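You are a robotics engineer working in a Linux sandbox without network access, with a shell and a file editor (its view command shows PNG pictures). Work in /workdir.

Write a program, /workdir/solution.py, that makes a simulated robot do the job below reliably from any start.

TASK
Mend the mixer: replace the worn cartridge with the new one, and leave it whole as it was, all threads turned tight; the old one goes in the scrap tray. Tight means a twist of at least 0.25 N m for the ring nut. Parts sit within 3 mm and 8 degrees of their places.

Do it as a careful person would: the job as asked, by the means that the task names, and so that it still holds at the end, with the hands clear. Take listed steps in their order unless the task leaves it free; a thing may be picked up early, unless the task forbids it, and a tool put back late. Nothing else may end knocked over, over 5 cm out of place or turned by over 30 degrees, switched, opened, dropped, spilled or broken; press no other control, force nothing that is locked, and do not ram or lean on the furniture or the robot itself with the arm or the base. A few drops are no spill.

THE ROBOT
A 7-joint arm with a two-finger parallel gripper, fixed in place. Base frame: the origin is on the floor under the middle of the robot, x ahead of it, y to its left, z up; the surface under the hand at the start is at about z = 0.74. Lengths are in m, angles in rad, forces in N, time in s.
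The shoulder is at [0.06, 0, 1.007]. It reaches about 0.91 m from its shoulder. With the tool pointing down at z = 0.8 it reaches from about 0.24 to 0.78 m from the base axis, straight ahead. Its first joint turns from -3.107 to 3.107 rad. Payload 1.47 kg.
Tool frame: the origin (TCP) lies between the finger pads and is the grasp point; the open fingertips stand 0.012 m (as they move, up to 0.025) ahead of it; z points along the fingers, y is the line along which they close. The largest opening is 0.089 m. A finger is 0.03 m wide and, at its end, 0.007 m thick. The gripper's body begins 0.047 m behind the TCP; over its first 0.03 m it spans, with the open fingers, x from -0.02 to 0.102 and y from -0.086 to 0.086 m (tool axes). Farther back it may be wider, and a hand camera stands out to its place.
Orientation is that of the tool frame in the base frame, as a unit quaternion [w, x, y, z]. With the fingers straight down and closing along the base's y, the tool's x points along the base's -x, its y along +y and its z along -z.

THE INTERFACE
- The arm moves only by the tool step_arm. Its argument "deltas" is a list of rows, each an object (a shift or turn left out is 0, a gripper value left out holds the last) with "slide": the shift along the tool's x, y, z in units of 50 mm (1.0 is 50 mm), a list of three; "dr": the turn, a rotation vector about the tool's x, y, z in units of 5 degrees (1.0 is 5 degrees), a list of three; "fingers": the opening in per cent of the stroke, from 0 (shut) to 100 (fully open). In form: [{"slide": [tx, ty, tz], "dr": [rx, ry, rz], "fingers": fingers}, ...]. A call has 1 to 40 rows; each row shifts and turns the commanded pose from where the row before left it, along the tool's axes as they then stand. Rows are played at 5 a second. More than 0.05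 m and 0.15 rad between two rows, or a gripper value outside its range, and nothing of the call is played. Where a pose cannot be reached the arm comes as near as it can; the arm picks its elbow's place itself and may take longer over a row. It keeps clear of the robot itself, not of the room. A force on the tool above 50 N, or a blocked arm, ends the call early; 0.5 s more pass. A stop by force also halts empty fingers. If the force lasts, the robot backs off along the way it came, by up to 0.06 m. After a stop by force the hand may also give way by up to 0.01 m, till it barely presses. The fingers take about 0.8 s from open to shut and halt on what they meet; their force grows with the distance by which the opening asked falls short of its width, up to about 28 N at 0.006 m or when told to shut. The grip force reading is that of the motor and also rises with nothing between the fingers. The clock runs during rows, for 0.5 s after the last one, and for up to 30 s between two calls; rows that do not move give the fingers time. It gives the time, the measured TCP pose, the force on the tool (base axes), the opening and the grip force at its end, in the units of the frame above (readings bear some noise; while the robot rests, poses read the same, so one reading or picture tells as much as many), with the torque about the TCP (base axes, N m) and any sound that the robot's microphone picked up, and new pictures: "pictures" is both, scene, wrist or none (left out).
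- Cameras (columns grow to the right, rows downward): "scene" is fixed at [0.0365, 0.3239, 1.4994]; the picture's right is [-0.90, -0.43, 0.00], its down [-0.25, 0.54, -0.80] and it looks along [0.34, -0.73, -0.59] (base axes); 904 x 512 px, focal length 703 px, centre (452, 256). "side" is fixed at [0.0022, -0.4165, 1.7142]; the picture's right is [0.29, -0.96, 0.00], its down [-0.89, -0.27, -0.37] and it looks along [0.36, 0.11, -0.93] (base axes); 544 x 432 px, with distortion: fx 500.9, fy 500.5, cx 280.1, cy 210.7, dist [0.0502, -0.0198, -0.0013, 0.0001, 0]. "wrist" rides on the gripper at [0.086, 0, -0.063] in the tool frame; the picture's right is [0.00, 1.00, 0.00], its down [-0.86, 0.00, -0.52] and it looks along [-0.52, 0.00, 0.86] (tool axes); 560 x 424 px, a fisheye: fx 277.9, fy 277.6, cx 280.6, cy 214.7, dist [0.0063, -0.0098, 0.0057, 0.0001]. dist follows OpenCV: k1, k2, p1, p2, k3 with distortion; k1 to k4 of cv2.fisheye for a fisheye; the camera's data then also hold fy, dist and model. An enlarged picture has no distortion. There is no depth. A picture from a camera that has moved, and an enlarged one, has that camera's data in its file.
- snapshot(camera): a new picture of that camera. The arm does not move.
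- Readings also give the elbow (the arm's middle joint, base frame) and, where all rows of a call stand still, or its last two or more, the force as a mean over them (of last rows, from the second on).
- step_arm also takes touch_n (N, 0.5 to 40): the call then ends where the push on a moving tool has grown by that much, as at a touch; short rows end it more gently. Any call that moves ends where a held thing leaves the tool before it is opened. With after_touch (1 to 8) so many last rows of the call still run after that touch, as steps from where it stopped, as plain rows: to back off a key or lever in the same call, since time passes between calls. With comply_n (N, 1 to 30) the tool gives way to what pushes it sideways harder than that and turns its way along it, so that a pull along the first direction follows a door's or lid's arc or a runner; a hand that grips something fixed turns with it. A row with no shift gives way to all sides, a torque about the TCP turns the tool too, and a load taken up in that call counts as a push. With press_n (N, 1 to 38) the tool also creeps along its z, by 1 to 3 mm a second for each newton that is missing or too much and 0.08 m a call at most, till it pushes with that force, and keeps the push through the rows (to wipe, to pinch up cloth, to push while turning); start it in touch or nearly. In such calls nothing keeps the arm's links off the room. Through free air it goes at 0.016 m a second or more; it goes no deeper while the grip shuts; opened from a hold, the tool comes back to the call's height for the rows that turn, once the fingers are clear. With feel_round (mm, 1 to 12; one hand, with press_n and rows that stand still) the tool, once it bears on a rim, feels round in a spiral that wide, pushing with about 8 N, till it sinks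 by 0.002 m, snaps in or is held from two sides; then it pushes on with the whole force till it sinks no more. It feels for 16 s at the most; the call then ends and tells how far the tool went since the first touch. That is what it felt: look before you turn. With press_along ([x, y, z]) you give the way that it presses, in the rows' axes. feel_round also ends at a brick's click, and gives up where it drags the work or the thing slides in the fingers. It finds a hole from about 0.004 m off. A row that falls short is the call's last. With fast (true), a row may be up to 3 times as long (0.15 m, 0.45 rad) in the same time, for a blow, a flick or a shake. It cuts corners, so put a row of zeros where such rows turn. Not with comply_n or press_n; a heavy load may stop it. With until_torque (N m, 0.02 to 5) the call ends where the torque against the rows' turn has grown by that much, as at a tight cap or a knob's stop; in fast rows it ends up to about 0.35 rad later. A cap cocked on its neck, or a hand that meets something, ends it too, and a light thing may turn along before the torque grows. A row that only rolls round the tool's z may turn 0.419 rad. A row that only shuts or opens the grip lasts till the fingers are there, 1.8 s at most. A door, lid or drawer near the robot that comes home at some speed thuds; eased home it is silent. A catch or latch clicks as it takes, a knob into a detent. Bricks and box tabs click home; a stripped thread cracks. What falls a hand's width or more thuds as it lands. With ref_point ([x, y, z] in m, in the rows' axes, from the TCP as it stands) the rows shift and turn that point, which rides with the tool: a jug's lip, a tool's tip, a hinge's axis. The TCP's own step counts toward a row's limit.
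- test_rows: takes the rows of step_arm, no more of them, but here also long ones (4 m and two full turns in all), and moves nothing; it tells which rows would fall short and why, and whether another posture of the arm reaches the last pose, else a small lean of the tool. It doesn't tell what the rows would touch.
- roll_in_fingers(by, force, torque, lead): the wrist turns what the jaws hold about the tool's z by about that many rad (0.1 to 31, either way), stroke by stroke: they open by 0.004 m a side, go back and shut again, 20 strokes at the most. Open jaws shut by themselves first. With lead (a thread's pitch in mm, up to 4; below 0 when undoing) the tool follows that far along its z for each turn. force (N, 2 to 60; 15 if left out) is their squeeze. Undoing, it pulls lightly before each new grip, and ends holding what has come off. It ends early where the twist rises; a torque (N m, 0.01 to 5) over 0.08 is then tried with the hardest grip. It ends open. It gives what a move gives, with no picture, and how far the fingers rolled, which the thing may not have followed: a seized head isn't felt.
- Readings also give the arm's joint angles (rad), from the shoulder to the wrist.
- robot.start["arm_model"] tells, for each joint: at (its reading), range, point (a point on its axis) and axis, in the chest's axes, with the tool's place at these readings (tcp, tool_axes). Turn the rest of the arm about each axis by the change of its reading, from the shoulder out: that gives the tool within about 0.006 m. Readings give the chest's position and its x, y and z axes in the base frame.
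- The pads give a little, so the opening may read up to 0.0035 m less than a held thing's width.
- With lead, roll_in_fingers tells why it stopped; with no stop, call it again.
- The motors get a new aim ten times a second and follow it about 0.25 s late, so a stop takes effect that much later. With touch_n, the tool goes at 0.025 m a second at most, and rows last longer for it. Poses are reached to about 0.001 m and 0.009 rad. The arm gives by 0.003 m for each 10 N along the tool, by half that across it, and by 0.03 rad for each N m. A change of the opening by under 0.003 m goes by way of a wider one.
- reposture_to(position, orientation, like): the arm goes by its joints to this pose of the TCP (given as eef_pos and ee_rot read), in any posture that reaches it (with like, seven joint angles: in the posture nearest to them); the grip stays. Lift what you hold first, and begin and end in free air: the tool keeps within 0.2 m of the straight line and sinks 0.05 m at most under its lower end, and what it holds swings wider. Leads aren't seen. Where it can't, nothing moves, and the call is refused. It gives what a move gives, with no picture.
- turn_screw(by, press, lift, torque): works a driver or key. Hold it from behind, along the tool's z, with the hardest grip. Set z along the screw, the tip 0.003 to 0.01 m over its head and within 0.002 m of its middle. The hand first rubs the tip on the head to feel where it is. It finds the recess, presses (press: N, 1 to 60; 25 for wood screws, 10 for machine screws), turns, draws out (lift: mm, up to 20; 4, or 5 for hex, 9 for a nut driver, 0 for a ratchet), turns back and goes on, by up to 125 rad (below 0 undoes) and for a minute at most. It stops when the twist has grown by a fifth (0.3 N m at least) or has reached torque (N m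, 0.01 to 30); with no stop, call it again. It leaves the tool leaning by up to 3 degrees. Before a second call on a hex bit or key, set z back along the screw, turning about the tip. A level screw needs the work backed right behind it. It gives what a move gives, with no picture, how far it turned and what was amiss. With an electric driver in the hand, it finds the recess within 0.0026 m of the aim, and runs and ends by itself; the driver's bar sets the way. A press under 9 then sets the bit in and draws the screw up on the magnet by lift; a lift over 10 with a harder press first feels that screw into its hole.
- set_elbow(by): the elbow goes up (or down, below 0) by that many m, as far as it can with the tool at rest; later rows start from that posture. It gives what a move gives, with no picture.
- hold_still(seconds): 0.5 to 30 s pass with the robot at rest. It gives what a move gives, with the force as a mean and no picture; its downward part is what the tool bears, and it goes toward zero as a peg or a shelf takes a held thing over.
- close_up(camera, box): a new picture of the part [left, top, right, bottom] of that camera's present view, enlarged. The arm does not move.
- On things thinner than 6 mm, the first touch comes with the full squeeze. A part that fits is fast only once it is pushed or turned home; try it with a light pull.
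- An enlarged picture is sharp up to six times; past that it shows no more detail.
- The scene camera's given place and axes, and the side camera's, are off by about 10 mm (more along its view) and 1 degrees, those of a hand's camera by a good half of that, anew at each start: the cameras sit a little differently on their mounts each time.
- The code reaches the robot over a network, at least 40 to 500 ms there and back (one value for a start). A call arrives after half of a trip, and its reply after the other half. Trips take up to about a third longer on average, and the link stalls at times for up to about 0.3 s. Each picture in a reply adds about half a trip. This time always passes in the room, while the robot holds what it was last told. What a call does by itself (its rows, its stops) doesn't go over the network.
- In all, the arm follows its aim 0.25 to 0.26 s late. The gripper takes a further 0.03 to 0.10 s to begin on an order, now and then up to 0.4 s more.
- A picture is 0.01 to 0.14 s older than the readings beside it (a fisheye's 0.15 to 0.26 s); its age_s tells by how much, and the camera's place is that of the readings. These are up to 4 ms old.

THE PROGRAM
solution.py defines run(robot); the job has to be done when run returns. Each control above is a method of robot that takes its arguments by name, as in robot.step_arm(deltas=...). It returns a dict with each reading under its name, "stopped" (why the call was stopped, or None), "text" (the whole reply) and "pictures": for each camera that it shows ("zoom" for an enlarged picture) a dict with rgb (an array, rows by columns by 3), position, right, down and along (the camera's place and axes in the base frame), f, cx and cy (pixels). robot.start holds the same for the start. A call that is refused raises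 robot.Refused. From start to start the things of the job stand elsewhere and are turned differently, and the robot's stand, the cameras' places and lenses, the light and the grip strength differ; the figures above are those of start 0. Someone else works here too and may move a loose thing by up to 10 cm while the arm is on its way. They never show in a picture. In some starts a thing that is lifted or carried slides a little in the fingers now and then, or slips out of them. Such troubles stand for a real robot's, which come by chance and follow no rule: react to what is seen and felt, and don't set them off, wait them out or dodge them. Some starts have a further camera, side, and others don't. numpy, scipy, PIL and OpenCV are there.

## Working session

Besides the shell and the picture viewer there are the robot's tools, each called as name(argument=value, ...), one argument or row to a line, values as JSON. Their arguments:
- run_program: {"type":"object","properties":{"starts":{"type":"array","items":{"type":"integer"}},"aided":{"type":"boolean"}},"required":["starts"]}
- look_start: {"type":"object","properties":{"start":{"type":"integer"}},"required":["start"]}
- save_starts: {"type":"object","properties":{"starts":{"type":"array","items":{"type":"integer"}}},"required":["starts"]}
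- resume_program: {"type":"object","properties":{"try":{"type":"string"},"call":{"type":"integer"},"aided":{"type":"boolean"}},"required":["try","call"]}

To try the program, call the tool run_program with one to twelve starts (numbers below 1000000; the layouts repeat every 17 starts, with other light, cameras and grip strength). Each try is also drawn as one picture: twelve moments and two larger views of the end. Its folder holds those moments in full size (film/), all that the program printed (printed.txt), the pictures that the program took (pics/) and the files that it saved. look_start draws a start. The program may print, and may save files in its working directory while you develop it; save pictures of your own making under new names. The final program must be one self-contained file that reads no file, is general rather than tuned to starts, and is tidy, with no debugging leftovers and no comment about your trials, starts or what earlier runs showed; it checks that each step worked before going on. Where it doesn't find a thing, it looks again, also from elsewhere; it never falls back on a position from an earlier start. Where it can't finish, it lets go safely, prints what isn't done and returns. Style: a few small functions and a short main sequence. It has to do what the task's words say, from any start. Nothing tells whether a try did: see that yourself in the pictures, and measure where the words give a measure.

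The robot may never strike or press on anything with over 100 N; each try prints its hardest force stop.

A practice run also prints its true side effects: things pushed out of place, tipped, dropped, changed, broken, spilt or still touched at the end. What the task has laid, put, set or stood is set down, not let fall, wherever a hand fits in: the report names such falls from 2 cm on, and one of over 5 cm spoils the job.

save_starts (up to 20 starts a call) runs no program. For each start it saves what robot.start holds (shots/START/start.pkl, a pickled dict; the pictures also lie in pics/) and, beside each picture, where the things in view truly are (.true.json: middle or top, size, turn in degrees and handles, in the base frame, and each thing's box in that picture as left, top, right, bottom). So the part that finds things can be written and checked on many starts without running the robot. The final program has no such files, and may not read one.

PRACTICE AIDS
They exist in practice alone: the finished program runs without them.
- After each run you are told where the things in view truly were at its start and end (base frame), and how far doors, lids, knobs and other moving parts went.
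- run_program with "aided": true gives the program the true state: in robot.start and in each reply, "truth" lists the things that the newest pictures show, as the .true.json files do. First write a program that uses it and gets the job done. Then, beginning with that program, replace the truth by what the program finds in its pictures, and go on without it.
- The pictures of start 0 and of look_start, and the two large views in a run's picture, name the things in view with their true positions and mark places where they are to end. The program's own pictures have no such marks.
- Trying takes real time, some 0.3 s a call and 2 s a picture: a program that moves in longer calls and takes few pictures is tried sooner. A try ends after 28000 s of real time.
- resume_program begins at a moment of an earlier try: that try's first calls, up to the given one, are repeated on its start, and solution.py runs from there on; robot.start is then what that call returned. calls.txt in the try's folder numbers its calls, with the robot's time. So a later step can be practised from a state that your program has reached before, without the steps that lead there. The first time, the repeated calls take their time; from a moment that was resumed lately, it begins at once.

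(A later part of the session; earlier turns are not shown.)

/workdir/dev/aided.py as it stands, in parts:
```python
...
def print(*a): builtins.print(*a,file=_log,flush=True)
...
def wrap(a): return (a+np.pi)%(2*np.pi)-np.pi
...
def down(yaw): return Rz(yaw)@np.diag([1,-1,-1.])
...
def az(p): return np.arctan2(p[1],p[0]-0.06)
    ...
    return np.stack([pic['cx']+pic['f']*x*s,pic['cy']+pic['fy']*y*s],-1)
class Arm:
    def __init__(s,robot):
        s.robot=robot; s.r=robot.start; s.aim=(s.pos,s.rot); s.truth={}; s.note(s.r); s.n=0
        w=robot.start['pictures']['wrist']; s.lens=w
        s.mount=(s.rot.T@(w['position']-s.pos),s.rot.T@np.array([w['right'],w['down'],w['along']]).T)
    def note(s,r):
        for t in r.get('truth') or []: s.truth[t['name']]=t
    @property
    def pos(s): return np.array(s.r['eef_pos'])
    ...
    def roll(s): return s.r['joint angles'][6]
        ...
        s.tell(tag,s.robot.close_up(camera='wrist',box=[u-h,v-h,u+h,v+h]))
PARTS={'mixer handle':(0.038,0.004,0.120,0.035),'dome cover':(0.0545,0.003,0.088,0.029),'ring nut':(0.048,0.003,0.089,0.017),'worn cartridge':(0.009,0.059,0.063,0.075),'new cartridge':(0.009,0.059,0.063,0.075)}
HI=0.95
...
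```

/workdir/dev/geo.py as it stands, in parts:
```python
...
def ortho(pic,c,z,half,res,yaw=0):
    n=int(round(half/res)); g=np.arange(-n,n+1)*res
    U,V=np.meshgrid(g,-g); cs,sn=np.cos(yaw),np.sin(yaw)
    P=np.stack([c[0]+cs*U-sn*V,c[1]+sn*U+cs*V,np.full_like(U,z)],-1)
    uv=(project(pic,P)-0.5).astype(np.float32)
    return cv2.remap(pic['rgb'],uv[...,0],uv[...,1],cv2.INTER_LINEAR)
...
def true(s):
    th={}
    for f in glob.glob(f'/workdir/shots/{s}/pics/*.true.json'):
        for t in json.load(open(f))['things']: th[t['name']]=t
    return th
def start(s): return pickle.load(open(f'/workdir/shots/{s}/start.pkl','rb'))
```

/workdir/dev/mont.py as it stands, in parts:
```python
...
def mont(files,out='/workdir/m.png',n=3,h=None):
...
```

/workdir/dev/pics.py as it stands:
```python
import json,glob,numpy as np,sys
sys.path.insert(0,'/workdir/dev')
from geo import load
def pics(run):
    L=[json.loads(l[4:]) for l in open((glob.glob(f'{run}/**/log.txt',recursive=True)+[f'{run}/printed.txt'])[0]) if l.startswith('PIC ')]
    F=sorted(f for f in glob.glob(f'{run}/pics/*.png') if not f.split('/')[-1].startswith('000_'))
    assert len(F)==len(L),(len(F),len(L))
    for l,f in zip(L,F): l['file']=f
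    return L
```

```bash
cd /workdir && for s in 103 106 109 112 115 118; do echo == $s; grep -E '^HELD' runs/015_start$s/log.txt | sed 's/HELD //; s/mixer handle/H/; s/dome cover/D/; s/ring nut/N/; s/worn cartridge/W/; s/new cartridge/C/; s/gripped/\ng/; s/lifted/l/; s/carried/c/; s/down/d/; s/pressed/p/; s/ open .*//; s/yaw /y/; s/ tilt /t/; s/  */ /g' | tr '\n' '~' | sed 's/~~/\n/g; s/~/ | /g' | awk 'length>0' | python3 -c "
import sys,re
for l in sys.stdin:
    v=[[float(x) for x in m.split()] for m in re.findall(r'\[(.*?)\]',l)]
    t=[int(x) for x in re.findall(r't(\d+)',l)]
    import numpy as np
    if len(v)==1 or np.ptp(v,axis=0).max()>2.2 or max(t)>1: print(l.strip())
"; done; grep -v '^PIC' runs/015_start109/log.txt | grep -n -A26 'gripped worn' | cut -c1-230
```

```text
== 103
| g H [ 0.1 -0.4 27.9] y0t0 | l H [ 0.5 0.4 28.3] y0t0 | c H [ 0.9 0.1 27.8] y-0t0 | d H [ 0.1 -0.4 31.8] y-0t2
g W [ 0.2 0.5 83.1] y0t0 | l W [-0.1 0.3 82.6] y0t0 | c W [ 0.4 0. 86.3] y-0t0 | d W [ 0.2 0.3 86.1] y-0t0
g N [-0.3 -0.3 25.9] y-25t0
g D [-0.1 0.3 24.1] y-34t0 | l D [ 0.2 0. 31.5] y-34t2 | c D [ 0.2 -0.1 30.4] y-34t2 | p D [-0.5 -0.2 25.9] y-34t0
== 106
g C [-0.4 0.3 84. ] y0t0 | l C [-1.8 0. 94.5] y0t0 | c C [-1.9 -0.5 94.1] y-0t0 | p C [-1.6 2.4 90.5] y1t2
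g N [-0.3 -0.4 25.8] y-41t0
g N [-79. -25.2 26.6] y-37t0
g H [-0.1 0.2 27.7] y-0t0
g H [ 0.6 -0.4 29.6] y1t0
== 109
g W [-0. 0.3 84.2] y0t0 | l W [-0.5 0.1 84. ] y0t1 | c W [-0.3 -0.1 88.5] y-0t0 | d W [-0.5 -0.6 88.6] y-0t1
g C [ 54.3 28.9 189. ] y-47t0
g C [ 40.5 36.5 197.9] y-56t0
g C [ 33.6 38.2 201.4] y-57t0
g C [ 30.7 40.4 196.7] y-60t0 |
== 112
g W [ 1.5 -0.4 84.5] y0t0 | l W [ 2. 0.1 84.4] y0t0 | c W [ 1.7 -0.7 88. ] y0t0 | d W [ 1.7 0.4 87.6] y-0t0
== 115
== 118
88:HELD gripped worn cartridge [-0.   0.3 84.2] yaw 0 tilt 0 open 0.0088
89-  #107 step  t188 [0.4359, -0.3645, 0.8989] y-90.2 [ 0.1 -0.1] F [0.4, 0.3, -1.1] T -0.02 o 0.0088 28.3 j 1.813 0.304  
90-  #108 step  t189 [0.4357, -0.364, 0.9372] y-90.0 [-0.1  0.2] F [1.0, 0.1, 0.2] T 0.01 o 0.0088 27.8 j 1.752 0.335  
91-  #109 step  t190 [0.4352, -0.3649, 0.95] y-90.1 [-0.1  0.2] F [0.3, -0.1, -0.2] T 0.03 o 0.0088 27.7 j 1.735 0.344  
92-HELD lifted worn cartridge [-0.5  0.1 84. ] yaw 0 tilt 1 open 0.0088
93-  #111 step  t194 [0.4504, -0.4347, 0.9505] y-27.9 [-0.1 -0.3] F [-0.1, 0.1, 0.1] T -0.01 o 0.0088 27.5 j 1.559 -0.937  
94-HELD carried worn cartridge [-0.3 -0.1 88.5] yaw -0 tilt 0 open 0.0088
95-  #113 step  t195 [0.4502, -0.4367, 0.9413] y-25.8 [ 0.  -0.4] F [0.1, -0.6, -0.6] T -0.02 o 0.0088 28.8 j 1.576 -0.979  
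96-  #114 step ['touch_n'] t198 [0.4519, -0.4396, 0.9286] y-20.5 [ 0.2 -0.7] F [-0.2, 0.6, -1.7] T -0.01 o 0.0088 28.1 j 1.569 -1.086  
97-HELD down worn cartridge [-0.5 -0.6 88.6] yaw -0 tilt 1 open 0.0088
98-  #116 step  t200 [0.4519, -0.4397, 0.9287] y-20.5 [ 0.2 -0.7] F [-0.08, 0.01, -0.29] T 0.01 o 0.0292 0.0 j 1.569 -1.086  
99-  #117 step  t202 [0.4529, -0.4372, 0.9525] y-20.0 [ 0.5 -1.1] F [-1.2, -1.1, 0.0] T -0.03 o 0.0292 0.0 j 1.637 -1.044  
100-  #119 step  t203 [0.4533, -0.4376, 0.934] y-20.0 [ 0.5 -1.1] F [0.5, -0.1, -0.7] T -0.02 o 0.0292 0.0 j 1.656 -1.054  
101-  #120 step  t206 [0.2997, -0.4587, 0.9422] y-92.3 [0. 0.] F [-1.0, -0.3, 0.7] T 0.02 o 0.0332 0.1 j 1.506 -0.119  
102-  #122 step  t208 [0.3023, -0.4622, 0.9444] y-82.7 [ 0.4 -0.5] F [0.1, 0.6, -0.3] T -0.01 o 0.0332 0.1 j 1.564 -0.243  
103-  #123 step  t210 [0.299, -0.4627, 0.9347] y-71.0 [ 0.2 -0.5] F [0.0, -0.5, -0.2] T -0.03 o 0.0332 0.1 j 1.571 -0.461  
104-  #125 step  t211 [0.2984, -0.4635, 0.9319] y-66.7 [ 0.5 -1. ] F [0.2, -0.1, 0.7] T 0.0 o 0.0332 0.2 j 1.567 -0.548  
105-  #126 step ['touch_n'] t212 [0.2977, -0.4639, 0.9278] y-61.4 [ 0.5 -1.1] F [-0.6, 0.0, 0.0] T 0.02 o 0.0332 0.0 j 1.569 -0.648  
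106-  #127 step  t214 [0.2976, -0.4638, 0.9277] y-61.4 [ 0.5 -1.1] F [0.12, -0.09, -0.01] T 0.03 o 0.0001 22.0 j 1.569 -0.648  
107-HELD gripped new cartridge [ 54.3  28.9 189. ] yaw -47 tilt 0 open 0.0001
108-  #129 step  t218 [0.3015, -0.4634, 0.8941] y-60.9 [ 0.9 -1.4] F [-0.7, 0.1, 0.4] T 0.05 o 0.0001 22.2 j 1.566 -0.714  
109-  #130 step  t219 [0.301, -0.4632, 0.9035] y-60.9 [ 0.9 -1.4] F [0.6, 0.1, 0.2] T -0.02 o 0.0001 22.1 j 1.552 -0.709  
110-  #131 step  t221 [0.301, -0.463, 0.9648] y-60.9 [ 0.9 -1.4] F [-0.3, 0.0, -1.0] T -0.03 o 0.0001 22.1 j 1.457 -0.67  
111-  #132 step  t223 [0.3011, -0.463, 0.9647] y-60.9 [ 0.9 -1.4] F [0.14, 0.11, -0.12] T 0.0 o 0.0329 0.0 j 1.459 -0.67  
112-  #133 step  t224 [0.3012, -0.4619, 0.9534] y-60.9 [ 0.8 -1.4] F [0.3, 0.7, 0.2] T 0.01 o 0.0329 0.1 j 1.473 -0.677  
113-LOST new cartridge from [ 0.3   -0.529  0.74 ] now {'name': 'new cartridge', 'centre': [0.3, -0.529, 0.777], 'size': [0.035, 0.035, 0.075], 'yaw': -108.0, 'tilt': 0, 'foot_top_z': [0.74, 0.815]}
114-  #135 step  t225 [0.301, -0.4622, 0.9515] y-60.9 [ 0.9 -1.4] F [0.1, 0.2, -0.4] T 0.01 o 0.0329 0.0 j 1.477 -0.677  
```

```bash
cd /workdir && python3 - <<'EOF'
import sys; sys.path.insert(0,'dev')
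from geo import *
s=start(0); print(json.dumps(s['arm_model'])[:1500]); print([k for k in s])
for i in range(17):
    s=start(i); print(i,s['eef_pos'],s['joint angles'],s['elbow'],s['chest position'])
EOF
grep JOINTS runs/015_start*/log.txt; tail -3 runs/015_start109/calls.txt | cut -c1-300; grep -v '^PIC' runs/015_start109/log.txt | awk '/^  #/{print $(NF-1)}' | awk 'NR%6==1' | tr '\n' ' '
```

```text
{"at": [1.78722, -0.94073, -0.94073, 1.66784, -0.80076, 2.00067, -2.4391], "range": [[-3.05433, 3.05433], [-2.02458, 2.05949], [-3.05433, 3.05433], [-0.05236, 3.15905], [-3.05433, 3.05433], [-1.65806, 3.10669], [-3.05433, 3.05433]], "point": [[0.06, 0.0, 0.0], [0.06, 0.0, 0.0], [0.1108, -0.2312, 0.1726], [0.1483, -0.2043, 0.1976], [0.4049, -0.0604, 0.3894], [0.4049, -0.0604, 0.3894], [0.463, -0.0114, 0.2924]], "axis": [[0.0, 0.0, 1.0], [-0.9767, -0.2147, 0.0], [0.1734, -0.7891, 0.5892], [-0.6777, 0.3385, 0.6528], [0.6945, 0.5865, 0.4168], [-0.6454, 0.7638, 0.0005], [-0.0003, 0.0003, -1.0]], "slides": [false, false, false, false, false, false, false], "tcp": [0.4629, -0.0113, 0.1426], "tool_axes": [[-1.0, 0.0009, 0.0003], [0.0009, 1.0, 0.0003], [-0.0003, 0.0003, -1.0]]}
['stopped', 'text', 't', 'eef_pos', 'ee_rot', 'force', 'torque', 'opening', 'finger_force', 'joint angles', 'elbow', 'chest position', 'chest axes', 'pictures', 'arm_model']
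0 [0.4627, -0.0113, 1.1496] [1.787, -0.941, -0.941, 1.669, -0.801, 2.0, -2.438] [0.1447, -0.2023, 1.207] [0.0, 0.0001, 1.007]
1 [0.3295, 0.135, 1.1274] [1.068, -0.637, -0.384, 2.091, -0.227, 1.649, -2.409] [0.0118, -0.1295, 1.2692] [-0.0001, 0.0001, 1.007]
2 [0.36, -0.3516, 1.0956] [-0.834, -0.052, -0.03, 1.731, -0.002, 1.463, 2.278] [0.0836, -0.0304, 1.3013] [-0.0002, -0.0, 1.007]
3 [0.3777, 0.2529, 1.112] [0.728, -0.234, -0.047, 1.871, -0.01, 1.504, -2.459] [0.0511, -0.012, 1.3028] [0.0, 0.0001, 1.0071]
4 [0.3483, 0.218, 1.135] [0.963, -0.38, -0.239, 1.922, -0.087, 1.59, -2.403] [0.0352, -0.0566, 1.2971] [0.0001, -0.0002, 1.0069]
5 [0.2667, 0.4374, 1.1435] [1.129, 0.058, 0.0, 1.464, 0.0, 1.618, -2.011] [0.0923, 0.064, 1.297] [0.0002, -0.0001, 1.0069]
6 [0.0038, -0.395, 1.1401] [-1.71, -0.239, -0.002, 1.794, 0.0, 1.587, 1.429] [0.062, 0.0179, 1.3048] [0.0, 0.0, 1.0068]
7 [0.3891, -0.0468, 1.1376] [1.194, -0.827, -0.752, 1.943, -0.548, 1.829, -2.667] [0.026, -0.1889, 1.2318] [-0.0, -0.0002, 1.007]
8 [0.4705, 0.2525, 1.1098] [0.489, 0.024, 0.065, 1.602, -0.002, 1.515, -2.588] [0.1102, 0.0307, 1.2989] [-0.0, -0.0001, 1.007]
9 [0.3883, -0.2224, 1.1701] [-0.668, -0.218, 0.061, 1.684, 0.014, 1.676, 2.532] [0.0506, 0.0107, 1.3035] [-0.0, 0.0, 1.007]
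10 [0.4671, 0.006, 1.1213] [1.566, -0.719, -1.014, 1.792, -0.606, 1.744, -2.574] [0.1024, -0.1722, 1.2453] [0.0001, -0.0001, 1.007]
11 [0.2833, -0.378, 1.0894] [-1.011, -0.133, -0.026, 1.836, -0.003, 1.438, 2.105] [0.0668, -0.0118, 1.3038] [-0.0001, -0.0001, 1.0069]
12 [0.0896, -0.3619, 1.1576] [-1.466, -0.34, -0.017, 1.834, -0.005, 1.648, 1.658] [0.0534, 0.0475, 1.3003] [-0.0, -0.0, 1.0072]
13 [0.3043, 0.1005, 1.1644] [1.056, -0.724, -0.36, 2.023, -0.241, 1.803, -2.416] [0.0012, -0.1458, 1.2581] [0.0, -0.0001, 1.007]
14 [0.1956, -0.4192, 1.1636] [-1.229, -0.075, -0.028, 1.559, -0.002, 1.658, 1.885] [0.0682, -0.0309, 1.3065] [-0.0002, -0.0001, 1.0069]
15 [0.284, 0.2962, 1.1796] [0.897, -0.29, 0.021, 1.724, 0.005, 1.707, -2.224] [0.0348, -0.0269, 1.3032] [0.0, -0.0002, 1.007]
16 [0.0709, -0.3728, 1.0936] [-1.538, -0.353, -0.003, 2.03, -0.002, 1.464, 1.6] [0.0606, 0.053, 1.3001] [-0.0001, 0.0001, 1.0071]
runs/015_start103/log.txt:JOINTS [1.161, 0.23, -0.332, 1.531, 0.077, 1.391, 0.826]
runs/015_start106/log.txt:JOINTS [1.108, 0.014, -0.099, 1.787, 0.0, 1.344, 1.009]
runs/015_start109/log.txt:JOINTS [-0.709, -0.157, -0.059, 1.976, -0.01, 1.321, 0.806]
runs/015_start112/log.txt:JOINTS [1.258, 0.119, -0.344, 1.667, 0.04, 1.367, 0.904]
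runs/015_start115/log.txt:JOINTS [1.295, 0.173, -0.07, 1.592, 0.012, 1.379, 1.227]
runs/015_start118/log.txt:JOINTS [-1.497, 0.119, 0.646, 1.689, -0.075, 1.358, 0.731]
181 281.0 s step_arm
182 281.4 s snapshot
183 281.9 s snapshot
-0.059 0.065 0.222 0.197 0.325 0.195 tool 0.211 1.208 1.215 1.297 1.628 1.834 1.576 1.564 1.552 1.627 1.58 1.571 1.618 1.564 1.621 
```

```bash
cd /workdir && grep -v '^PIC' runs/015_start109/log.txt | sed -n '47,84p' | cut -c1-175; sed -n '118,140p' runs/015_start109/calls.txt | tr '\n' ';'
```

```text
  #60 step  t95 [0.3798, -0.2365, 0.7652] y-124.6 [ 0.2 -0. ] F [-0.06, 0.15, -0.07] T 0.02 o 0.0747 0.0 j 0.269 1.618  
  #61 step  t96 [0.3799, -0.2363, 0.8208] y-124.6 [ 0.2 -0. ] F [-0.5, -0.3, -0.3] T 0.01 o 0.0747 0.1 j 0.284 1.543  
  #63 step  t99 [0.3801, -0.2363, 0.9504] y-124.5 [ 0.1 -0.2] F [0.7, 0.2, -0.9] T 0.01 o 0.0747 0.0 j 0.248 1.485  
  #64 step  t102 [0.4365, -0.3644, 0.9495] y155.4 [-0.3  0.2] F [0.5, -0.1, -0.3] T 0.0 o 0.0681 0.1 j 0.176 2.831  
  #66 step  t104 [0.4352, -0.3653, 0.854] y155.5 [-0.3  0.1] F [-0.2, -0.8, -0.2] T -0.01 o 0.0681 0.0 j 0.209 2.861  
  #67 step  t106 [0.4354, -0.365, 0.8539] y155.5 [-0.3  0.2] F [0.06, 0.23, -0.02] T 0.08 o 0.0486 27.8 j 0.211 2.861  
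  #68 step  t111 [0.4352, -0.3651, 0.8552] y116.2 [ 0.2 -0.1] F [-1.1, 0.8, -0.5] T -0.01 o 0.0486 27.9 j 1.141 -2.339  
  #69 step  t112 [0.4351, -0.365, 0.8563] y116.2 [ 0.2 -0.1] F [0.17, 0.14, -0.52] T 0.02 o 0.0674 0.1 j 1.141 -2.34  
  #70 step  t116 [0.4357, -0.366, 0.8561] y-178.3 [-0.2 -0.1] F [0.1, -0.4, -0.3] T 0.01 o 0.0674 0.1 j 0.293 2.429  
  #71 step  t117 [0.4346, -0.3647, 0.8561] y-178.1 [-0.3 -0.1] F [-0.5, -0.2, 0.7] T -0.01 o 0.0674 0.1 j 0.295 2.426  
  #72 step  t119 [0.4347, -0.365, 0.8562] y-178.1 [0. 0.] F [-0.5, -0.54, 0.31] T 0.07 o 0.048 27.5 j 0.295 2.419  
  #73 step  t123 [0.4349, -0.3647, 0.8576] y142.8 [-0.1  0. ] F [0.8, 1.0, -1.1] T -0.03 o 0.048 27.0 j 1.208 -2.765  
  #74 step  t125 [0.4348, -0.3647, 0.8584] y142.9 [-0.1  0. ] F [-0.13, 0.15, -0.36] T -0.03 o 0.0674 0.1 j 1.21 -2.766  
  #75 step  t129 [0.4342, -0.364, 0.8583] y-176.0 [0.2 0. ] F [-0.4, 0.1, -0.2] T -0.02 o 0.0674 0.0 j 0.278 2.375  
  #76 step  t130 [0.4349, -0.3648, 0.8585] y-176.0 [0.2 0. ] F [-0.6, 0.3, 0.1] T -0.03 o 0.0674 0.1 j 0.278 2.375  
  #77 step  t132 [0.4349, -0.3648, 0.8586] y-176.0 [ 0.2 -0.1] F [-0.39, 0.29, -0.14] T -0.02 o 0.0479 27.1 j 0.278 2.375  
  #78 step  t136 [0.435, -0.3646, 0.8599] y145.1 [-0.1  0. ] F [-2.2, 3.1, 0.5] T -0.01 o 0.0479 27.4 j 1.216 -2.8  
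  #79 step  t138 [0.4361, -0.3651, 0.86] y145.1 [-0.1  0. ] F [-0.34, 0.39, 0.33] T 0.0 o 0.0682 0.1 j 1.215 -2.8  
  #80 step  t142 [0.4356, -0.3653, 0.8602] y-176.2 [0.1 0.2] F [0.0, 0.2, 0.4] T -0.02 o 0.0682 0.0 j 0.272 2.377  
  #81 step  t143 [0.4354, -0.3652, 0.859] y-175.9 [0.1 0.1] F [0.2, 0.4, 0.0] T -0.03 o 0.0682 0.0 j 0.272 2.374  
  #82 step  t145 [0.4349, -0.3648, 0.8585] y-176.0 [-0.3 -0.1] F [-0.43, 0.14, 0.22] T -0.01 o 0.0479 27.6 j 0.269 2.381  
  #83 step  t150 [0.4345, -0.3648, 0.8607] y145.0 [-0.  -0.1] F [0.1, 0.5, -1.4] T 0.03 o 0.0479 27.6 j 1.211 -2.805  
HELD gripped ring nut [-0.5  0.2 25.7] yaw -31 tilt 0 open 0.0479
  #85 step  t152 [0.4346, -0.3654, 0.873] y144.8 [-0.  -0.1] F [-0.1, 0.8, -0.4] T 0.02 o 0.0479 27.7 j 1.23 -2.813  
  #86 step  t153 [0.4335, -0.365, 0.9098] y144.7 [-0.  -0.1] F [0.7, -0.6, -1.3] T 0.0 o 0.0479 27.5 j 1.297 -2.85  
  #87 step  t155 [0.4337, -0.3647, 0.9508] y144.8 [-0.  -0.1] F [-0.8, -0.8, -0.2] T 0.0 o 0.0479 27.9 j 1.356 -2.887  
HELD lifted ring nut [-0.4 -0.  25.8] yaw -31 tilt 0 open 0.0479
  #89 step  t163 [0.3065, -0.3153, 0.9505] y-90.0 [-0.2 -0.2] F [0.2, -0.1, -0.7] T -0.01 o 0.0479 27.9 j 1.161 0.159  
HELD carried ring nut [-0.4 -0.6 25.5] yaw -31 tilt 0 open 0.0479
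  #91 step  t165 [0.3049, -0.3156, 0.7834] y-89.8 [ 0.  -0.2] F [-0.4, -0.4, 0.2] T 0.02 o 0.0479 27.2 j 1.827 0.042  
  #92 step ['touch_n'] t168 [0.3053, -0.3156, 0.7654] y-89.8 [-0.2 -0.2] F [-0.1, 0.9, -0.4] T 0.07 o 0.0477 28.2 j 1.918 0.003  stopped in row 11: the force on the tool chang
HELD down ring nut [-0.7  0.2 25.4] yaw -31 tilt 0 open 0.0477
  #94 step  t170 [0.3052, -0.3156, 0.7654] y-89.8 [-0.2 -0.2] F [0.04, -0.1, -0.21] T 0.02 o 0.0685 0.1 j 1.918 0.005  
  #95 step  t172 [0.305, -0.3156, 0.8211] y-89.8 [-0.2 -0. ] F [0.2, -0.1, -1.1] T -0.02 o 0.0685 0.2 j 1.628 0.105  
  #97 step  t174 [0.3039, -0.3158, 0.9487] y-90.0 [-0.1 -0.1] F [0.2, -1.0, 0.2] T 0.0 o 0.0685 0.0 j 1.157 0.161  
  #98 step  t177 [0.4365, -0.3056, 0.95] y-90.0 [0.  0.3] F [-0.4, 0.4, -0.1] T -0.03 o 0.0331 0.1 j 1.571 0.414  
  #100 step  t178 [0.4348, -0.3652, 0.9493] y-90.0 [0.1 0.1] F [-0.8, -0.1, -0.3] T 0.01 o 0.0331 0.1 j 1.738 0.344  
  #101 step  t180 [0.4342, -0.3652, 0.942] y-90.2 [ 0.1 -0.1] F [0.4, 0.3, -0.4] T -0.03 o 0.0331 0.0 j 1.745 0.339  
118 202.1 s close_up;119 203.4 s step_arm;120 206.4 s step_arm;121 206.8 s snapshot;122 208.2 s step_arm;123 209.5 s step_arm;124 209.8 s close_up;125 211.1 s step_arm;126 212.4 s step_arm;127 214.2 s step_arm;128 214.6 s close_up;129 218.2 s step_arm;130 219.3 s step_arm;131 220.9 s step_arm;132 222.7 s step_arm;133 223.8 s step_arm;134 224.1 s snapshot;135 225.4 s step_arm;136 226.8 s step_arm;137 227.1 s snapshot;138 228.3 s step_arm;139 229.6 s step_arm;140 229.9 s close_up;
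```

```bash
cd /workdir && cat > /tmp/tail.py <<'EOF'
def run(robot):
    import builtins
    r=robot.start; P=builtins.print
    def show(t,r): P(t,r['t'],r['eef_pos'],r['ee_rot'],r['joint angles'],r['stopped'])
    show('s',r)
    def like(p,yaw): return [az(p),0.2,0,1.6,0,1.4,wrap(az(p)-yaw)]
    def q(yaw): return np.roll(Rot.from_matrix(down(yaw)).as_quat(),1).tolist()
    p=np.array(r['eef_pos']); y=-np.pi/2
    r=robot.reposture_to(position=p.tolist(),orientation=q(y),like=like(p,y)); show('in place',r); P(r['text'][-300:])
    for p,y in (([0.45,-0.5,0.95],0.3),([0.3,-0.53,0.95],1.0),([0.5,-0.25,0.95],-2.5),([0.3,-0.2,0.95],-1.5)):
        r=robot.reposture_to(position=p,orientation=q(y),like=like(p,y)); show('go',r)
    r=robot.step_arm(deltas=[{'slide':[0,0,0.5]},{}]); show('step',r)
    r=robot.step_arm(deltas=[{'slide':[-1,0,0]}]*12); show('far',r); P(r['text'][-400:])
EOF
python3 - <<'EOF'
s=open('/workdir/dev/aided.py').read()
open('/workdir/solution.py','w').write(s[:s.index('class Arm')]+open('/tmp/tail.py').read())
EOF
```

```text
(no output)
```

resume_program(
  try="015_start109",
  call=97,
)

```text
start 109: the program ran to its end; ended at 195 s after 7 calls; force stops 0; side effects: bb handle tipped; bb handle was pushed out of place; picture: runs/016_start109/film.png
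truly, at the start (base frame, m): new cartridge middle [0.3, -0.529, 0.777], turned -108.0 degrees; dome cover middle [0.435, -0.365, 0.843], turned -90.0 degrees; mixer handle middle [0.435, -0.401, 0.878], turned -90.0 degrees; scrap top [0.476, -0.497, 0.744], turned -154.0 degrees; carrier handle middle [0.265, -0.127, 0.828], turned -90.0 degrees; scrap tray middle [0.476, -0.497, 0.754], turned -154.0 degrees; tap leaflet middle [0.689, -0.37, 0.873], turned -95.0 degrees; pink hood middle [0.355, -0.105, 0.763], turned -90.0 degrees; yellow hood middle [0.435, -0.105, 0.763], turned -90.0 degrees; green hood middle [0.52, -0.105, 0.763], turned -90.0 degrees
truly, at the end (base frame, m): new cartridge middle [0.3, -0.529, 0.777], turned -108.0 degrees; ring nut middle [0.305, -0.315, 0.748], turned -121.0 degrees; dome cover middle [0.38, -0.236, 0.754], turned -124.0 degrees; mixer handle middle [0.492, -0.253, 0.758], turned -73.0 degrees; worn cartridge middle [0.435, -0.365, 0.84], turned -90.0 degrees; scrap top [0.476, -0.497, 0.744], turned -154.0 degrees; yellow baby bottle middle [0.35, 0.295, 0.796], turned -90.0 degrees; green baby bottle middle [0.435, 0.295, 0.796], turned -90.0 degrees; bottle teat middle [0.265, 0.164, 0.758], turned -90.0 degrees; yellow collar middle [0.36, 0.18, 0.749], turned -90.0 degrees; spray arm middle [0.26, 0.645, 0.75], turned -90.0 degrees; pink baby bottle middle [0.52, 0.295, 0.796], turned -90.0 degrees; dishwasher sump middle [0.475, 0.635, 0.798], turned -90.0 degrees; vent insert middle [0.259, 0.083, 0.749], turned -92.0 degrees; pink collar middle [0.36, 0.095, 0.749], turned -90.0 degrees; bottle carrier middle [0.482, 0.095, 0.753], turned -90.0 degrees
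s 174.5 [0.304, -0.3159, 0.9486] [-0.001, -0.707, 0.707, 0.0] [-2.243, -0.625, 1.157, 2.285, 0.607, 1.21, 0.161] None
in place 177.1 [0.3042, -0.3161, 0.9482] [-0.001, -0.707, 0.707, 0.0] [-0.892, -0.213, -0.017, 2.323, -0.007, 1.031, 0.665] None
07, 0.0]
force: [0.8, 0.3, -0.4]
torque: [-0.01, 0.01, -0.01]
opening: 0.0686
finger_force: 0.1
joint angles: [-0.892, -0.213, -0.017, 2.323, -0.007, 1.031, 0.665]
elbow: [0.052, 0.0084, 1.3056]
chest position: [0.0001, -0.0001, 1.0071]
chest axes: [[1.0, 0.0, 0.0], [0.0, 1.0, 0.0], [0.0, 0.0, 1.0]]
go 180.2 [0.4499, -0.5004, 0.95] [-0.001, 0.989, 0.147, -0.003] [-0.902, 0.602, -0.007, 1.253, 0.0, 1.292, -1.206] None
go 182.3 [0.2999, -0.53, 0.9498] [0.0, 0.878, 0.479, 0.002] [-1.182, 0.391, 0.042, 1.58, -0.014, 1.173, -2.136] None
go 187.9 [0.4997, -0.2494, 0.9497] [0.001, -0.317, 0.948, -0.002] [-0.431, 0.131, -0.089, 1.934, 0.01, 1.073, 1.97] None
go 190.8 [0.2997, -0.2, 0.9497] [0.002, 0.732, -0.681, 0.001] [-1.55, -0.735, 0.737, 2.557, 0.497, 1.216, 0.358] None
step 192.0 [0.3002, -0.1995, 0.9251] [0.001, 0.732, -0.681, 0.0] [-1.539, -0.703, 0.771, 2.608, 0.517, 1.134, 0.363] None
far 195.3 [0.258, 0.3993, 0.9241] [0.004, 0.731, -0.682, 0.002] [-0.93, -1.773, 1.009, 2.061, 1.477, 2.162, 1.677] None
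3993, 0.9241]
ee_rot: [0.004, 0.731, -0.682, 0.002]
force: [0.5, 0.1, 0.4]
torque: [-0.01, 0.04, -0.02]
opening: 0.0686
finger_force: 0.0
joint angles: [-0.93, -1.773, 1.009, 2.061, 1.477, 2.162, 1.677]
elbow: [-0.0783, 0.2616, 0.9782]
joints allow a turn about the tool's z of: [1.222, -0.524]
chest position: [0.0001, -0.0001, 1.0071]
chest axes: [[1.0, 0.0, 0.0], [0.0, 1.0, 0.0], [0.0, 0.0, 1.0]]
```

```bash
cd /workdir && grep -h '^NUT' runs/015_start*/log.txt | sed "s/'name.*'yaw'//; s/'tilt.*//" | cut -c1-170; grep -h '^TEXT' runs/015_start{103,106,112}/log.txt | sed 's/.*the tool went/went/' | cut -c1-220; grep -v '^PIC' runs/015_start106/log.txt | grep -B4 '^LOST' | cut -c1-200 | grep -v '^--' | grep -E 'stopped|LOST' | cut -c1-200
```

```text
NUT seated 3 {: 170.0, 
NUT 0.035 164.0 [0.41, 0.31, 0.21, 0.07, 0.48, 0.51, 0.52, 0.58, 0.46, 0.45, 0.13, 0.27, 0.17, 0.1, 0.5, 0.57] 26.4
NUT seated 3 {: 169.0, 
NUT 0.035 162.0 [0.14, 0.34, 0.49, 0.57, 0.61, 0.56, 0.4, 0.41, 0.34, 0.21, 0.11, 0.28, 0.35, 0.55, 0.49, 0.36] 27.5
NUT seated 3 {: 175.0, 
NUT 0.035 162.0 [0.22, 0.27, 0.43, 0.38, 0.06, 0.14, 0.1, 0.43, 0.6, 0.6, 0.49, 0.49, 0.25, 0.33, 0.28, 0.17] 27.0
NUT seated 3 {: 166.0, 
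NUT 0.035 163.0 [0.6, 0.47, 0.25, 0.29, 0.26, 0.12, 0.33, 0.55, 0.62, 0.48, 0.4, 0.36, 0.19, 0.08, 0.29, 0.58] 27.1
went since the first touch: [-0.0018, 0.0025, -0.0176] | chest position: [-0.0, 0.0002, 1.0069] | chest axes: [[1.0, 0.0, 0.0], [0.0, 1.0, 0.0], [0.0, 0.0, 1.0]] | heard: snap | stopped in row 4: it sank and bears again,
went since the first touch: [-0.0002, 0.0, -0.0014] | chest position: [-0.0003, -0.0, 1.0069] | chest axes: [[1.0, 0.0, 0.0003], [0.0, 1.0, 0.0002], [-0.0003, -0.0002, 1.0]]
went since the first touch: [0.0003, 0.0, -0.0019] | chest position: [-0.0003, -0.0, 1.0069] | chest axes: [[1.0, 0.0, 0.0003], [0.0, 1.0, 0.0002], [-0.0003, -0.0002, 1.0]]
went since the first touch: [0.003, -0.0012, -0.0179] | chest position: [-0.0, 0.0002, 1.0069] | chest axes: [[1.0, 0.0, 0.0], [0.0, 1.0, 0.0], [0.0, 0.0, 1.0]] | heard: snap | stopped in row 4: it sank and bears again, 
went since the first touch: [0.0024, 0.0041, -0.0026] | chest position: [-0.0001, -0.0, 1.007] | chest axes: [[1.0, 0.0, 0.0001], [0.0, 1.0, 0.0001], [-0.0001, -0.0001, 1.0]]
went since the first touch: [0.001, -0.0025, -0.0341] | chest position: [0.0, 0.0001, 1.007] | chest axes: [[1.0, 0.0, 0.0], [0.0, 1.0, 0.0], [0.0, 0.0, 1.0]] | stopped in row 4: it sank and bears again, or is held from 
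went since the first touch: [0.0001, 0.0007, -0.0004] | chest position: [-0.0002, -0.0003, 1.007] | chest axes: [[1.0, 0.0, 0.0002], [0.0, 1.0, 0.0004], [-0.0002, -0.0004, 1.0]]
went since the first touch: [0.0006, -0.0015, -0.0053] | chest position: [0.0, 0.0001, 1.007] | chest axes: [[1.0, 0.0, 0.0], [0.0, 1.0, 0.0], [0.0, 0.0, 1.0]] | stopped in row 4: it sank and bears again, or is held from
went since the first touch: [0.0023, -0.0028, -0.0179] | chest position: [0.0, 0.0001, 1.007] | chest axes: [[1.0, 0.0, 0.0], [0.0, 1.0, 0.0], [0.0, 0.0, 1.0]] | heard: snap | stopped in row 4: it sank and bears again, o
went since the first touch: [0.0029, -0.0009, -0.0182] | chest position: [0.0, 0.0001, 1.007] | chest axes: [[1.0, 0.0, 0.0], [0.0, 1.0, 0.0], [0.0, 0.0, 1.0]] | heard: snap | stopped in row 4: it sank and bears again, o
went since the first touch: [-0.0017, -0.0009, -0.0337] | chest position: [-0.0002, 0.0, 1.0069] | chest axes: [[1.0, 0.0, 0.0], [0.0, 1.0, 0.0], [0.0, 0.0, 1.0]] | stopped in row 4: it sank and bears again, or is held f
went since the first touch: [0.0001, -0.0012, -0.0054] | chest position: [-0.0002, 0.0, 1.0069] | chest axes: [[1.0, 0.0, 0.0], [0.0, 1.0, 0.0], [0.0, 0.0, 1.0]] | stopped in row 4: it sank and bears again, or is held fr
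went since the first touch: [-0.0022, -0.0033, -0.0178] | chest position: [-0.0002, 0.0, 1.0069] | chest axes: [[1.0, 0.0, 0.0], [0.0, 1.0, 0.0], [0.0, 0.0, 1.0]] | heard: snap | stopped in row 4: it sank and bears again
went since the first touch: [0.0007, -0.0036, -0.0179] | chest position: [-0.0002, 0.0, 1.0069] | chest axes: [[1.0, 0.0, 0.0], [0.0, 1.0, 0.0], [0.0, 0.0, 1.0]] | heard: snap | stopped in row 4: it sank and bears again,
  #165 step  t278 [0.4856, 0.3651, 0.8155] y0.0 [0.1 0.1] F [-0.5, 0.1, -0.3] T -0.03 o 0.0001 17.7 j 0.623 0.993  stopped in row 4: the held thing left the tool; the commanded pose is now the measure
LOST ring nut from [0.486 0.366 0.74 ] now {'name': 'ring nut', 'centre': [0.485, 0.367, 0.748], 'size': [0.048, 0.048, 0.017], 'yaw': -37.0, 'tilt': 0, 'foot_top_z': [0.74, 0.757]}
LOST ring nut from [0.485 0.367 0.74 ] now {'name': 'ring nut', 'centre': [0.406, 0.392, 0.748], 'size': [0.048, 0.048, 0.017], 'yaw': -37.0, 'tilt': 0, 'foot_top_z': [0.74, 0.757]}
  #291 step  t476 [0.2202, 0.5301, 0.8186] y17.1 [-0.1  0.2] F [0.4, 0.0, 0.5] T -0.01 o 0.0 15.4 j 0.682 1.279  stopped in row 4: the held thing left the tool; the commanded pose is now the measured 
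LOST mixer handle from [0.2196 0.5305 0.74  ] now {'name': 'mixer handle', 'centre': [0.245, 0.536, 0.758], 'size': [0.11, 0.038, 0.035], 'yaw': 16.0, 'tilt': 0, 'foot_top_z': [0.74, 0.775]}
  #307 step  t495 [0.2098, 0.5265, 0.8184] y16.0 [0.1 0.2] F [-0.3, -0.4, 0.9] T 0.0 o 0.0 22.6 j 0.661 1.307  stopped in row 1: the held thing left the tool; the commanded pose is now the measured on
LOST mixer handle from [0.2104 0.5261 0.74  ] now {'name': 'mixer handle', 'centre': [0.23, 0.528, 0.758], 'size': [0.11, 0.038, 0.035], 'yaw': 13.0, 'tilt': 0, 'foot_top_z': [0.74, 0.775]}
```

```bash
cd /workdir && python3 - <<'EOF'
import sys; sys.path.insert(0,'/workdir/dev')
from pics import *; from mont import mont
F=[]
for s in (103,106,109,112,115,118):
    L=pics(f'/workdir/runs/015_start{s}')
    F+= [L[0]['file'],L[3]['file']]
mont(F,n=4,h=400)
EOF
```

```text
(no output)
```

View /workdir/m.png

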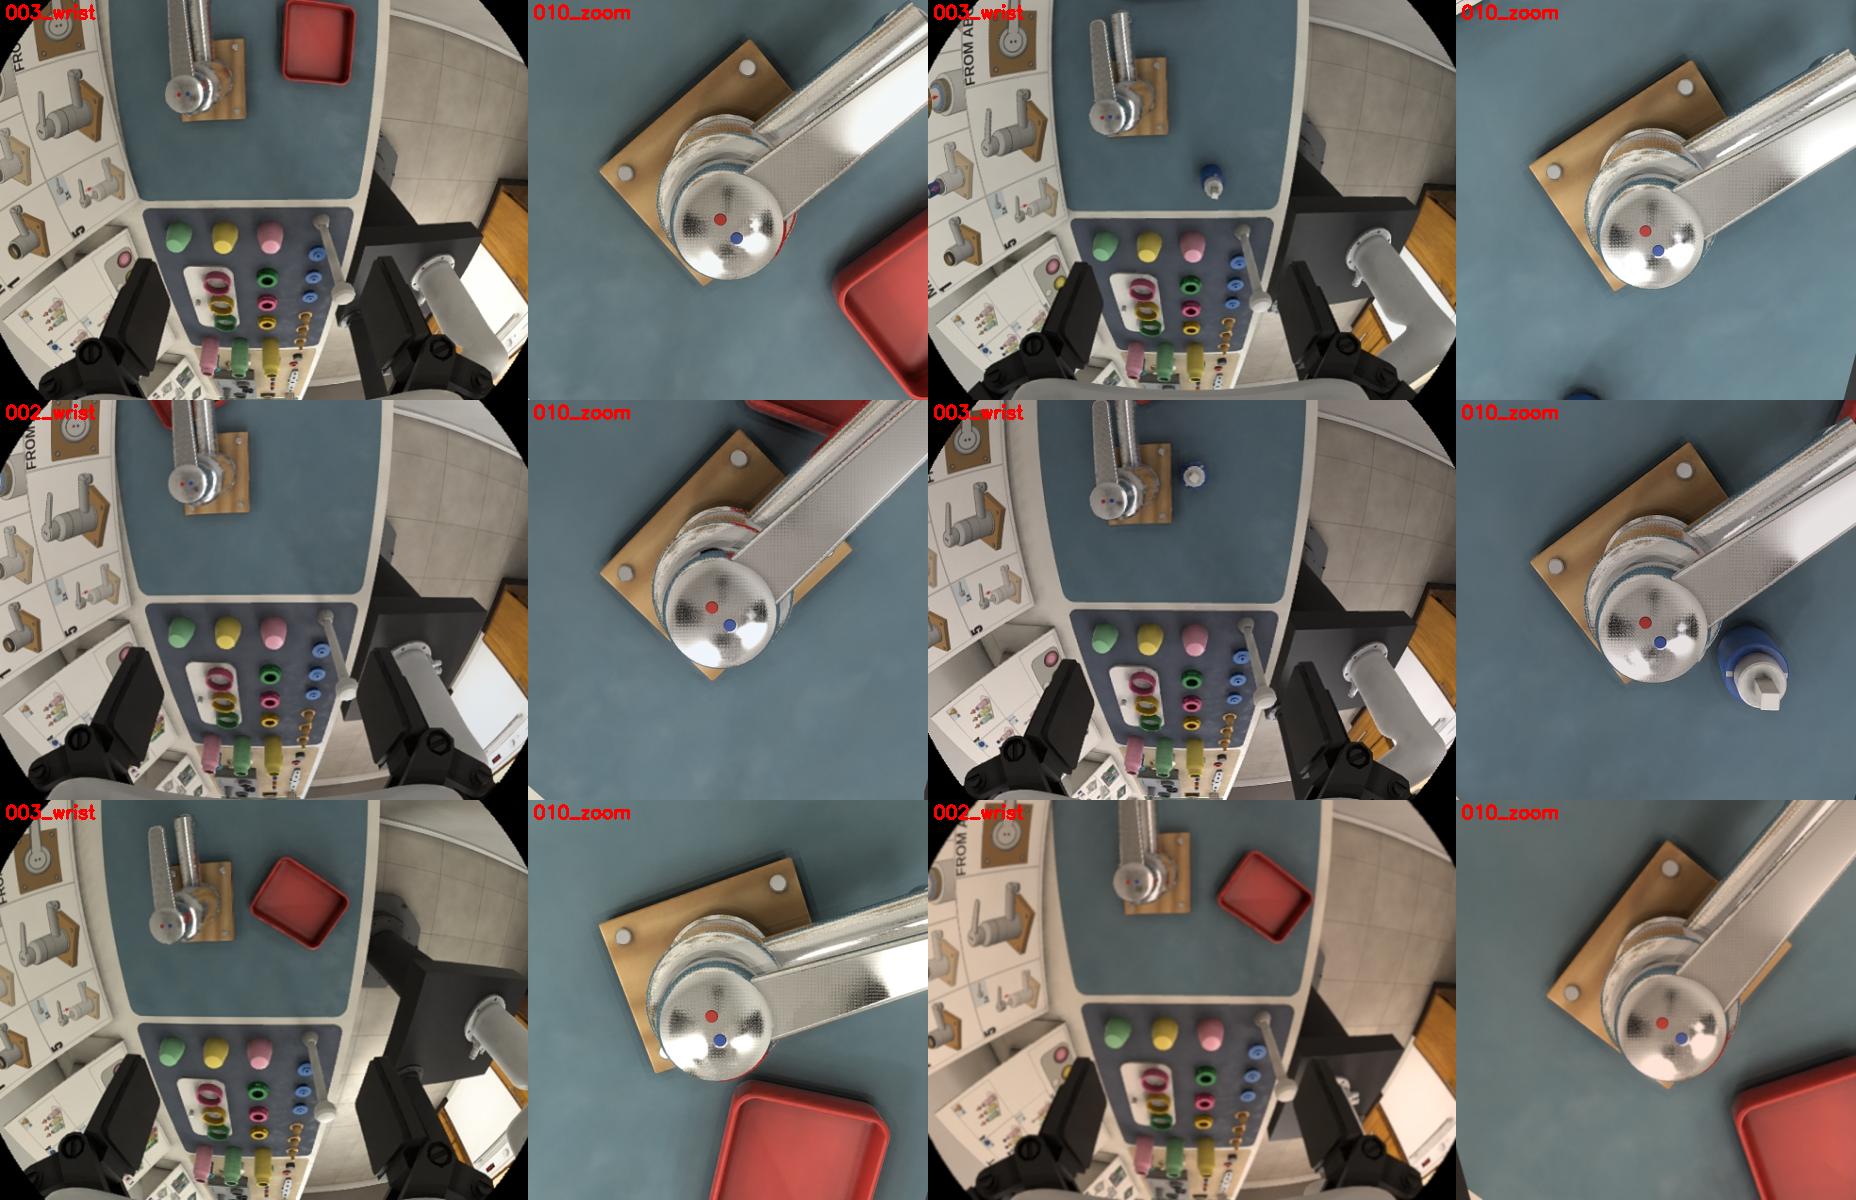

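```bash
cd /workdir && cat > dev/col.py <<'EOF'
import sys; sys.path.insert(0,'/workdir/dev')
from geo import *
np.set_printoptions(precision=2,suppress=True,linewidth=200)
def white(rgb):
    p=rgb[::3,::3].reshape(-1,3).astype(float); p=p[p.max(1)<250]; m=p.min(1)
    return np.median(p[m>=np.percentile(m,80)],0)
for cam in ('scene','side','wrist'):
    print(cam)
    for s in range(17):
        S=start(s); 
        if cam not in S['pictures']: continue
        pic=S['pictures'][cam]; t=true(s); M=np.array(t['dome cover']['centre']); Y=np.radians(t['dome cover']['yaw'])
        o=ortho(pic,M,0.74,0.15,0.004,Y).reshape(-1,3).astype(float); o=o[o.max(1)>0]
        if len(o)<1000: print(s,'unseen'); continue
        mat=np.median(o,0); w=white(pic['rgb'])
        l=np.log(mat/w)
        print(s,'mat',mat,'white',w,'raw',np.log(mat[0]/mat[2]).round(2),np.log(mat[1]/np.sqrt(mat[0]*mat[2])).round(2),'bal rb %.2f g %.2f v %.2f'%(l[0]-l[2],l[1]-(l[0]+l[2])/2,l[1]))
EOF
python3 dev/col.py
```

```text
scene
0 mat [72. 86. 89.] white [222. 220. 216.] raw -0.21 0.07 bal rb -0.24 g 0.07 v -0.94
1 mat [68. 77. 74.] white [203. 196. 179.] raw -0.08 0.08 bal rb -0.21 g 0.05 v -0.93
2 mat [61. 77. 82.] white [215. 222. 224.] raw -0.3 0.09 bal rb -0.25 g 0.07 v -1.06
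3 mat [63. 79. 81.] white [161. 164. 153.] raw -0.25 0.1 bal rb -0.30 g 0.06 v -0.73
4 mat [78. 89. 93.] white [206. 192. 180.] raw -0.18 0.04 bal rb -0.31 g 0.05 v -0.77
5 mat [69. 80. 88.] white [182. 172. 169.] raw -0.24 0.03 bal rb -0.32 g 0.05 v -0.77
6 mat [87. 94. 94.] white [201. 188. 172.] raw -0.08 0.04 bal rb -0.23 g 0.03 v -0.69
7 mat [62. 79. 84.] white [209. 215. 213.] raw -0.3 0.09 bal rb -0.28 g 0.07 v -1.00
8 mat [68. 82. 87.] white [171. 169. 163.] raw -0.25 0.06 bal rb -0.29 g 0.05 v -0.72
9 mat [77. 88. 87.] white [185. 174. 157.] raw -0.12 0.07 bal rb -0.29 g 0.05 v -0.68
10 mat [78. 90. 93.] white [190. 175. 162.] raw -0.18 0.06 bal rb -0.34 g 0.06 v -0.66
11 mat [69. 83. 83.] white [198. 193. 176.] raw -0.18 0.09 bal rb -0.30 g 0.06 v -0.84
12 mat [70. 87. 93.] white [183. 184. 180.] raw -0.28 0.08 bal rb -0.30 g 0.06 v -0.75
13 mat [ 89. 102. 107.] white [202. 195. 185.] raw -0.18 0.04 bal rb -0.27 g 0.04 v -0.65
14 mat [54. 63. 71.] white [186. 181. 186.] raw -0.27 0.02 bal rb -0.27 g 0.04 v -1.06
15 mat [54. 60. 61.] white [230. 224. 218.] raw -0.12 0.04 bal rb -0.18 g 0.04 v -1.32
16 mat [64. 75. 78.] white [190. 192. 186.] raw -0.2 0.06 bal rb -0.22 g 0.04 v -0.94
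side
0 mat [82. 93. 97.] white [198. 193. 182.] raw -0.17 0.04 bal rb -0.25 g 0.03 v -0.73
1 mat [92. 94. 93.] white [216. 188. 169.] raw -0.01 0.02 bal rb -0.26 g 0.03 v -0.69
2 mat [84. 92. 89.] white [202. 188. 169.] raw -0.06 0.06 bal rb -0.24 g 0.04 v -0.71
3 mat [ 77.  97. 104.] white [177. 181. 173.] raw -0.3 0.08 bal rb -0.32 g 0.05 v -0.62
4 mat [80. 88. 84.] white [204. 193. 179.] raw -0.05 0.07 bal rb -0.18 g 0.06 v -0.79
5 mat [ 83.  95. 102.] white [202. 191. 185.] raw -0.21 0.03 bal rb -0.29 g 0.04 v -0.70
6 mat [79. 92. 94.] white [196. 193. 180.] raw -0.17 0.07 bal rb -0.26 g 0.04 v -0.74
7 mat [77. 91. 96.] white [210. 203. 197.] raw -0.22 0.06 bal rb -0.28 g 0.06 v -0.80
8 mat [63. 77. 82.] white [180. 178. 173.] raw -0.26 0.07 bal rb -0.30 g 0.06 v -0.84
9 mat [74. 84. 83.] white [182. 170. 153.] raw -0.11 0.07 bal rb -0.29 g 0.05 v -0.70
10 mat [ 89. 109. 117.] white [213. 209. 197.] raw -0.27 0.07 bal rb -0.35 g 0.05 v -0.65
11 mat [75. 88. 89.] white [210. 200. 184.] raw -0.17 0.07 bal rb -0.30 g 0.06 v -0.82
12 mat [66. 78. 86.] white [182. 181. 182.] raw -0.26 0.03 bal rb -0.26 g 0.04 v -0.84
13 mat [ 84.  99. 102.] white [200.  191.5 179. ] raw -0.19 0.07 bal rb -0.31 g 0.06 v -0.66
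14 mat [64. 78. 83.] white [193. 190. 182.] raw -0.26 0.07 bal rb -0.32 g 0.05 v -0.89
15 mat [61. 67. 67.] white [189. 178. 166.] raw -0.09 0.05 bal rb -0.22 g 0.04 v -0.98
16 mat [69. 84. 87.] white [192. 190. 182.] raw -0.23 0.08 bal rb -0.29 g 0.06 v -0.82
wrist
0 mat [78. 94. 98.] white [192. 188. 176.] raw -0.23 0.07 bal rb -0.32 g 0.05 v -0.69
1 mat [65. 73. 75.] white [147. 140. 132.] raw -0.14 0.04 bal rb -0.25 g 0.04 v -0.65
2 mat [ 90. 106. 108.] white [209. 206. 192.] raw -0.18 0.07 bal rb -0.27 g 0.04 v -0.66
3 mat [ 84. 101. 106.] white [166. 164. 157.] raw -0.23 0.07 bal rb -0.29 g 0.05 v -0.48
4 mat [78. 92. 95.] white [200. 195. 181.] raw -0.2 0.07 bal rb -0.30 g 0.04 v -0.75
5 mat [59. 72. 78.] white [143. 139. 135.] raw -0.28 0.06 bal rb -0.34 g 0.06 v -0.66
6 mat [69. 78. 79.] white [152. 145. 134.] raw -0.14 0.05 bal rb -0.26 g 0.04 v -0.62
7 mat [64. 75. 75.] white [188. 175. 158.] raw -0.16 0.08 bal rb -0.33 g 0.06 v -0.85
8 mat [83. 92. 93.] white [183. 178. 168.] raw -0.11 0.05 bal rb -0.20 g 0.03 v -0.66
9 mat [69. 78. 75.] white [189. 178. 155.] raw -0.08 0.08 bal rb -0.28 g 0.04 v -0.83
10 mat [ 87. 108. 118.] white [171. 168. 166.] raw -0.3 0.06 bal rb -0.33 g 0.07 v -0.44
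11 mat [77. 95. 97.] white [207. 209. 195.] raw -0.23 0.09 bal rb -0.29 g 0.06 v -0.79
12 mat [78. 94. 99.] white [184. 187. 182.] raw -0.24 0.07 bal rb -0.25 g 0.05 v -0.69
13 mat [85. 95. 97.] white [172. 163. 152.] raw -0.13 0.05 bal rb -0.26 g 0.04 v -0.54
14 mat [69. 85. 97.] white [169. 173. 172.] raw -0.34 0.04 bal rb -0.32 g 0.02 v -0.71
15 mat [55. 64. 65.] white [155. 152. 143.] raw -0.17 0.07 bal rb -0.25 g 0.05 v -0.86
16 mat [75. 85. 88.] white [185. 186. 180.] raw -0.16 0.05 bal rb -0.19 g 0.03 v -0.78
```

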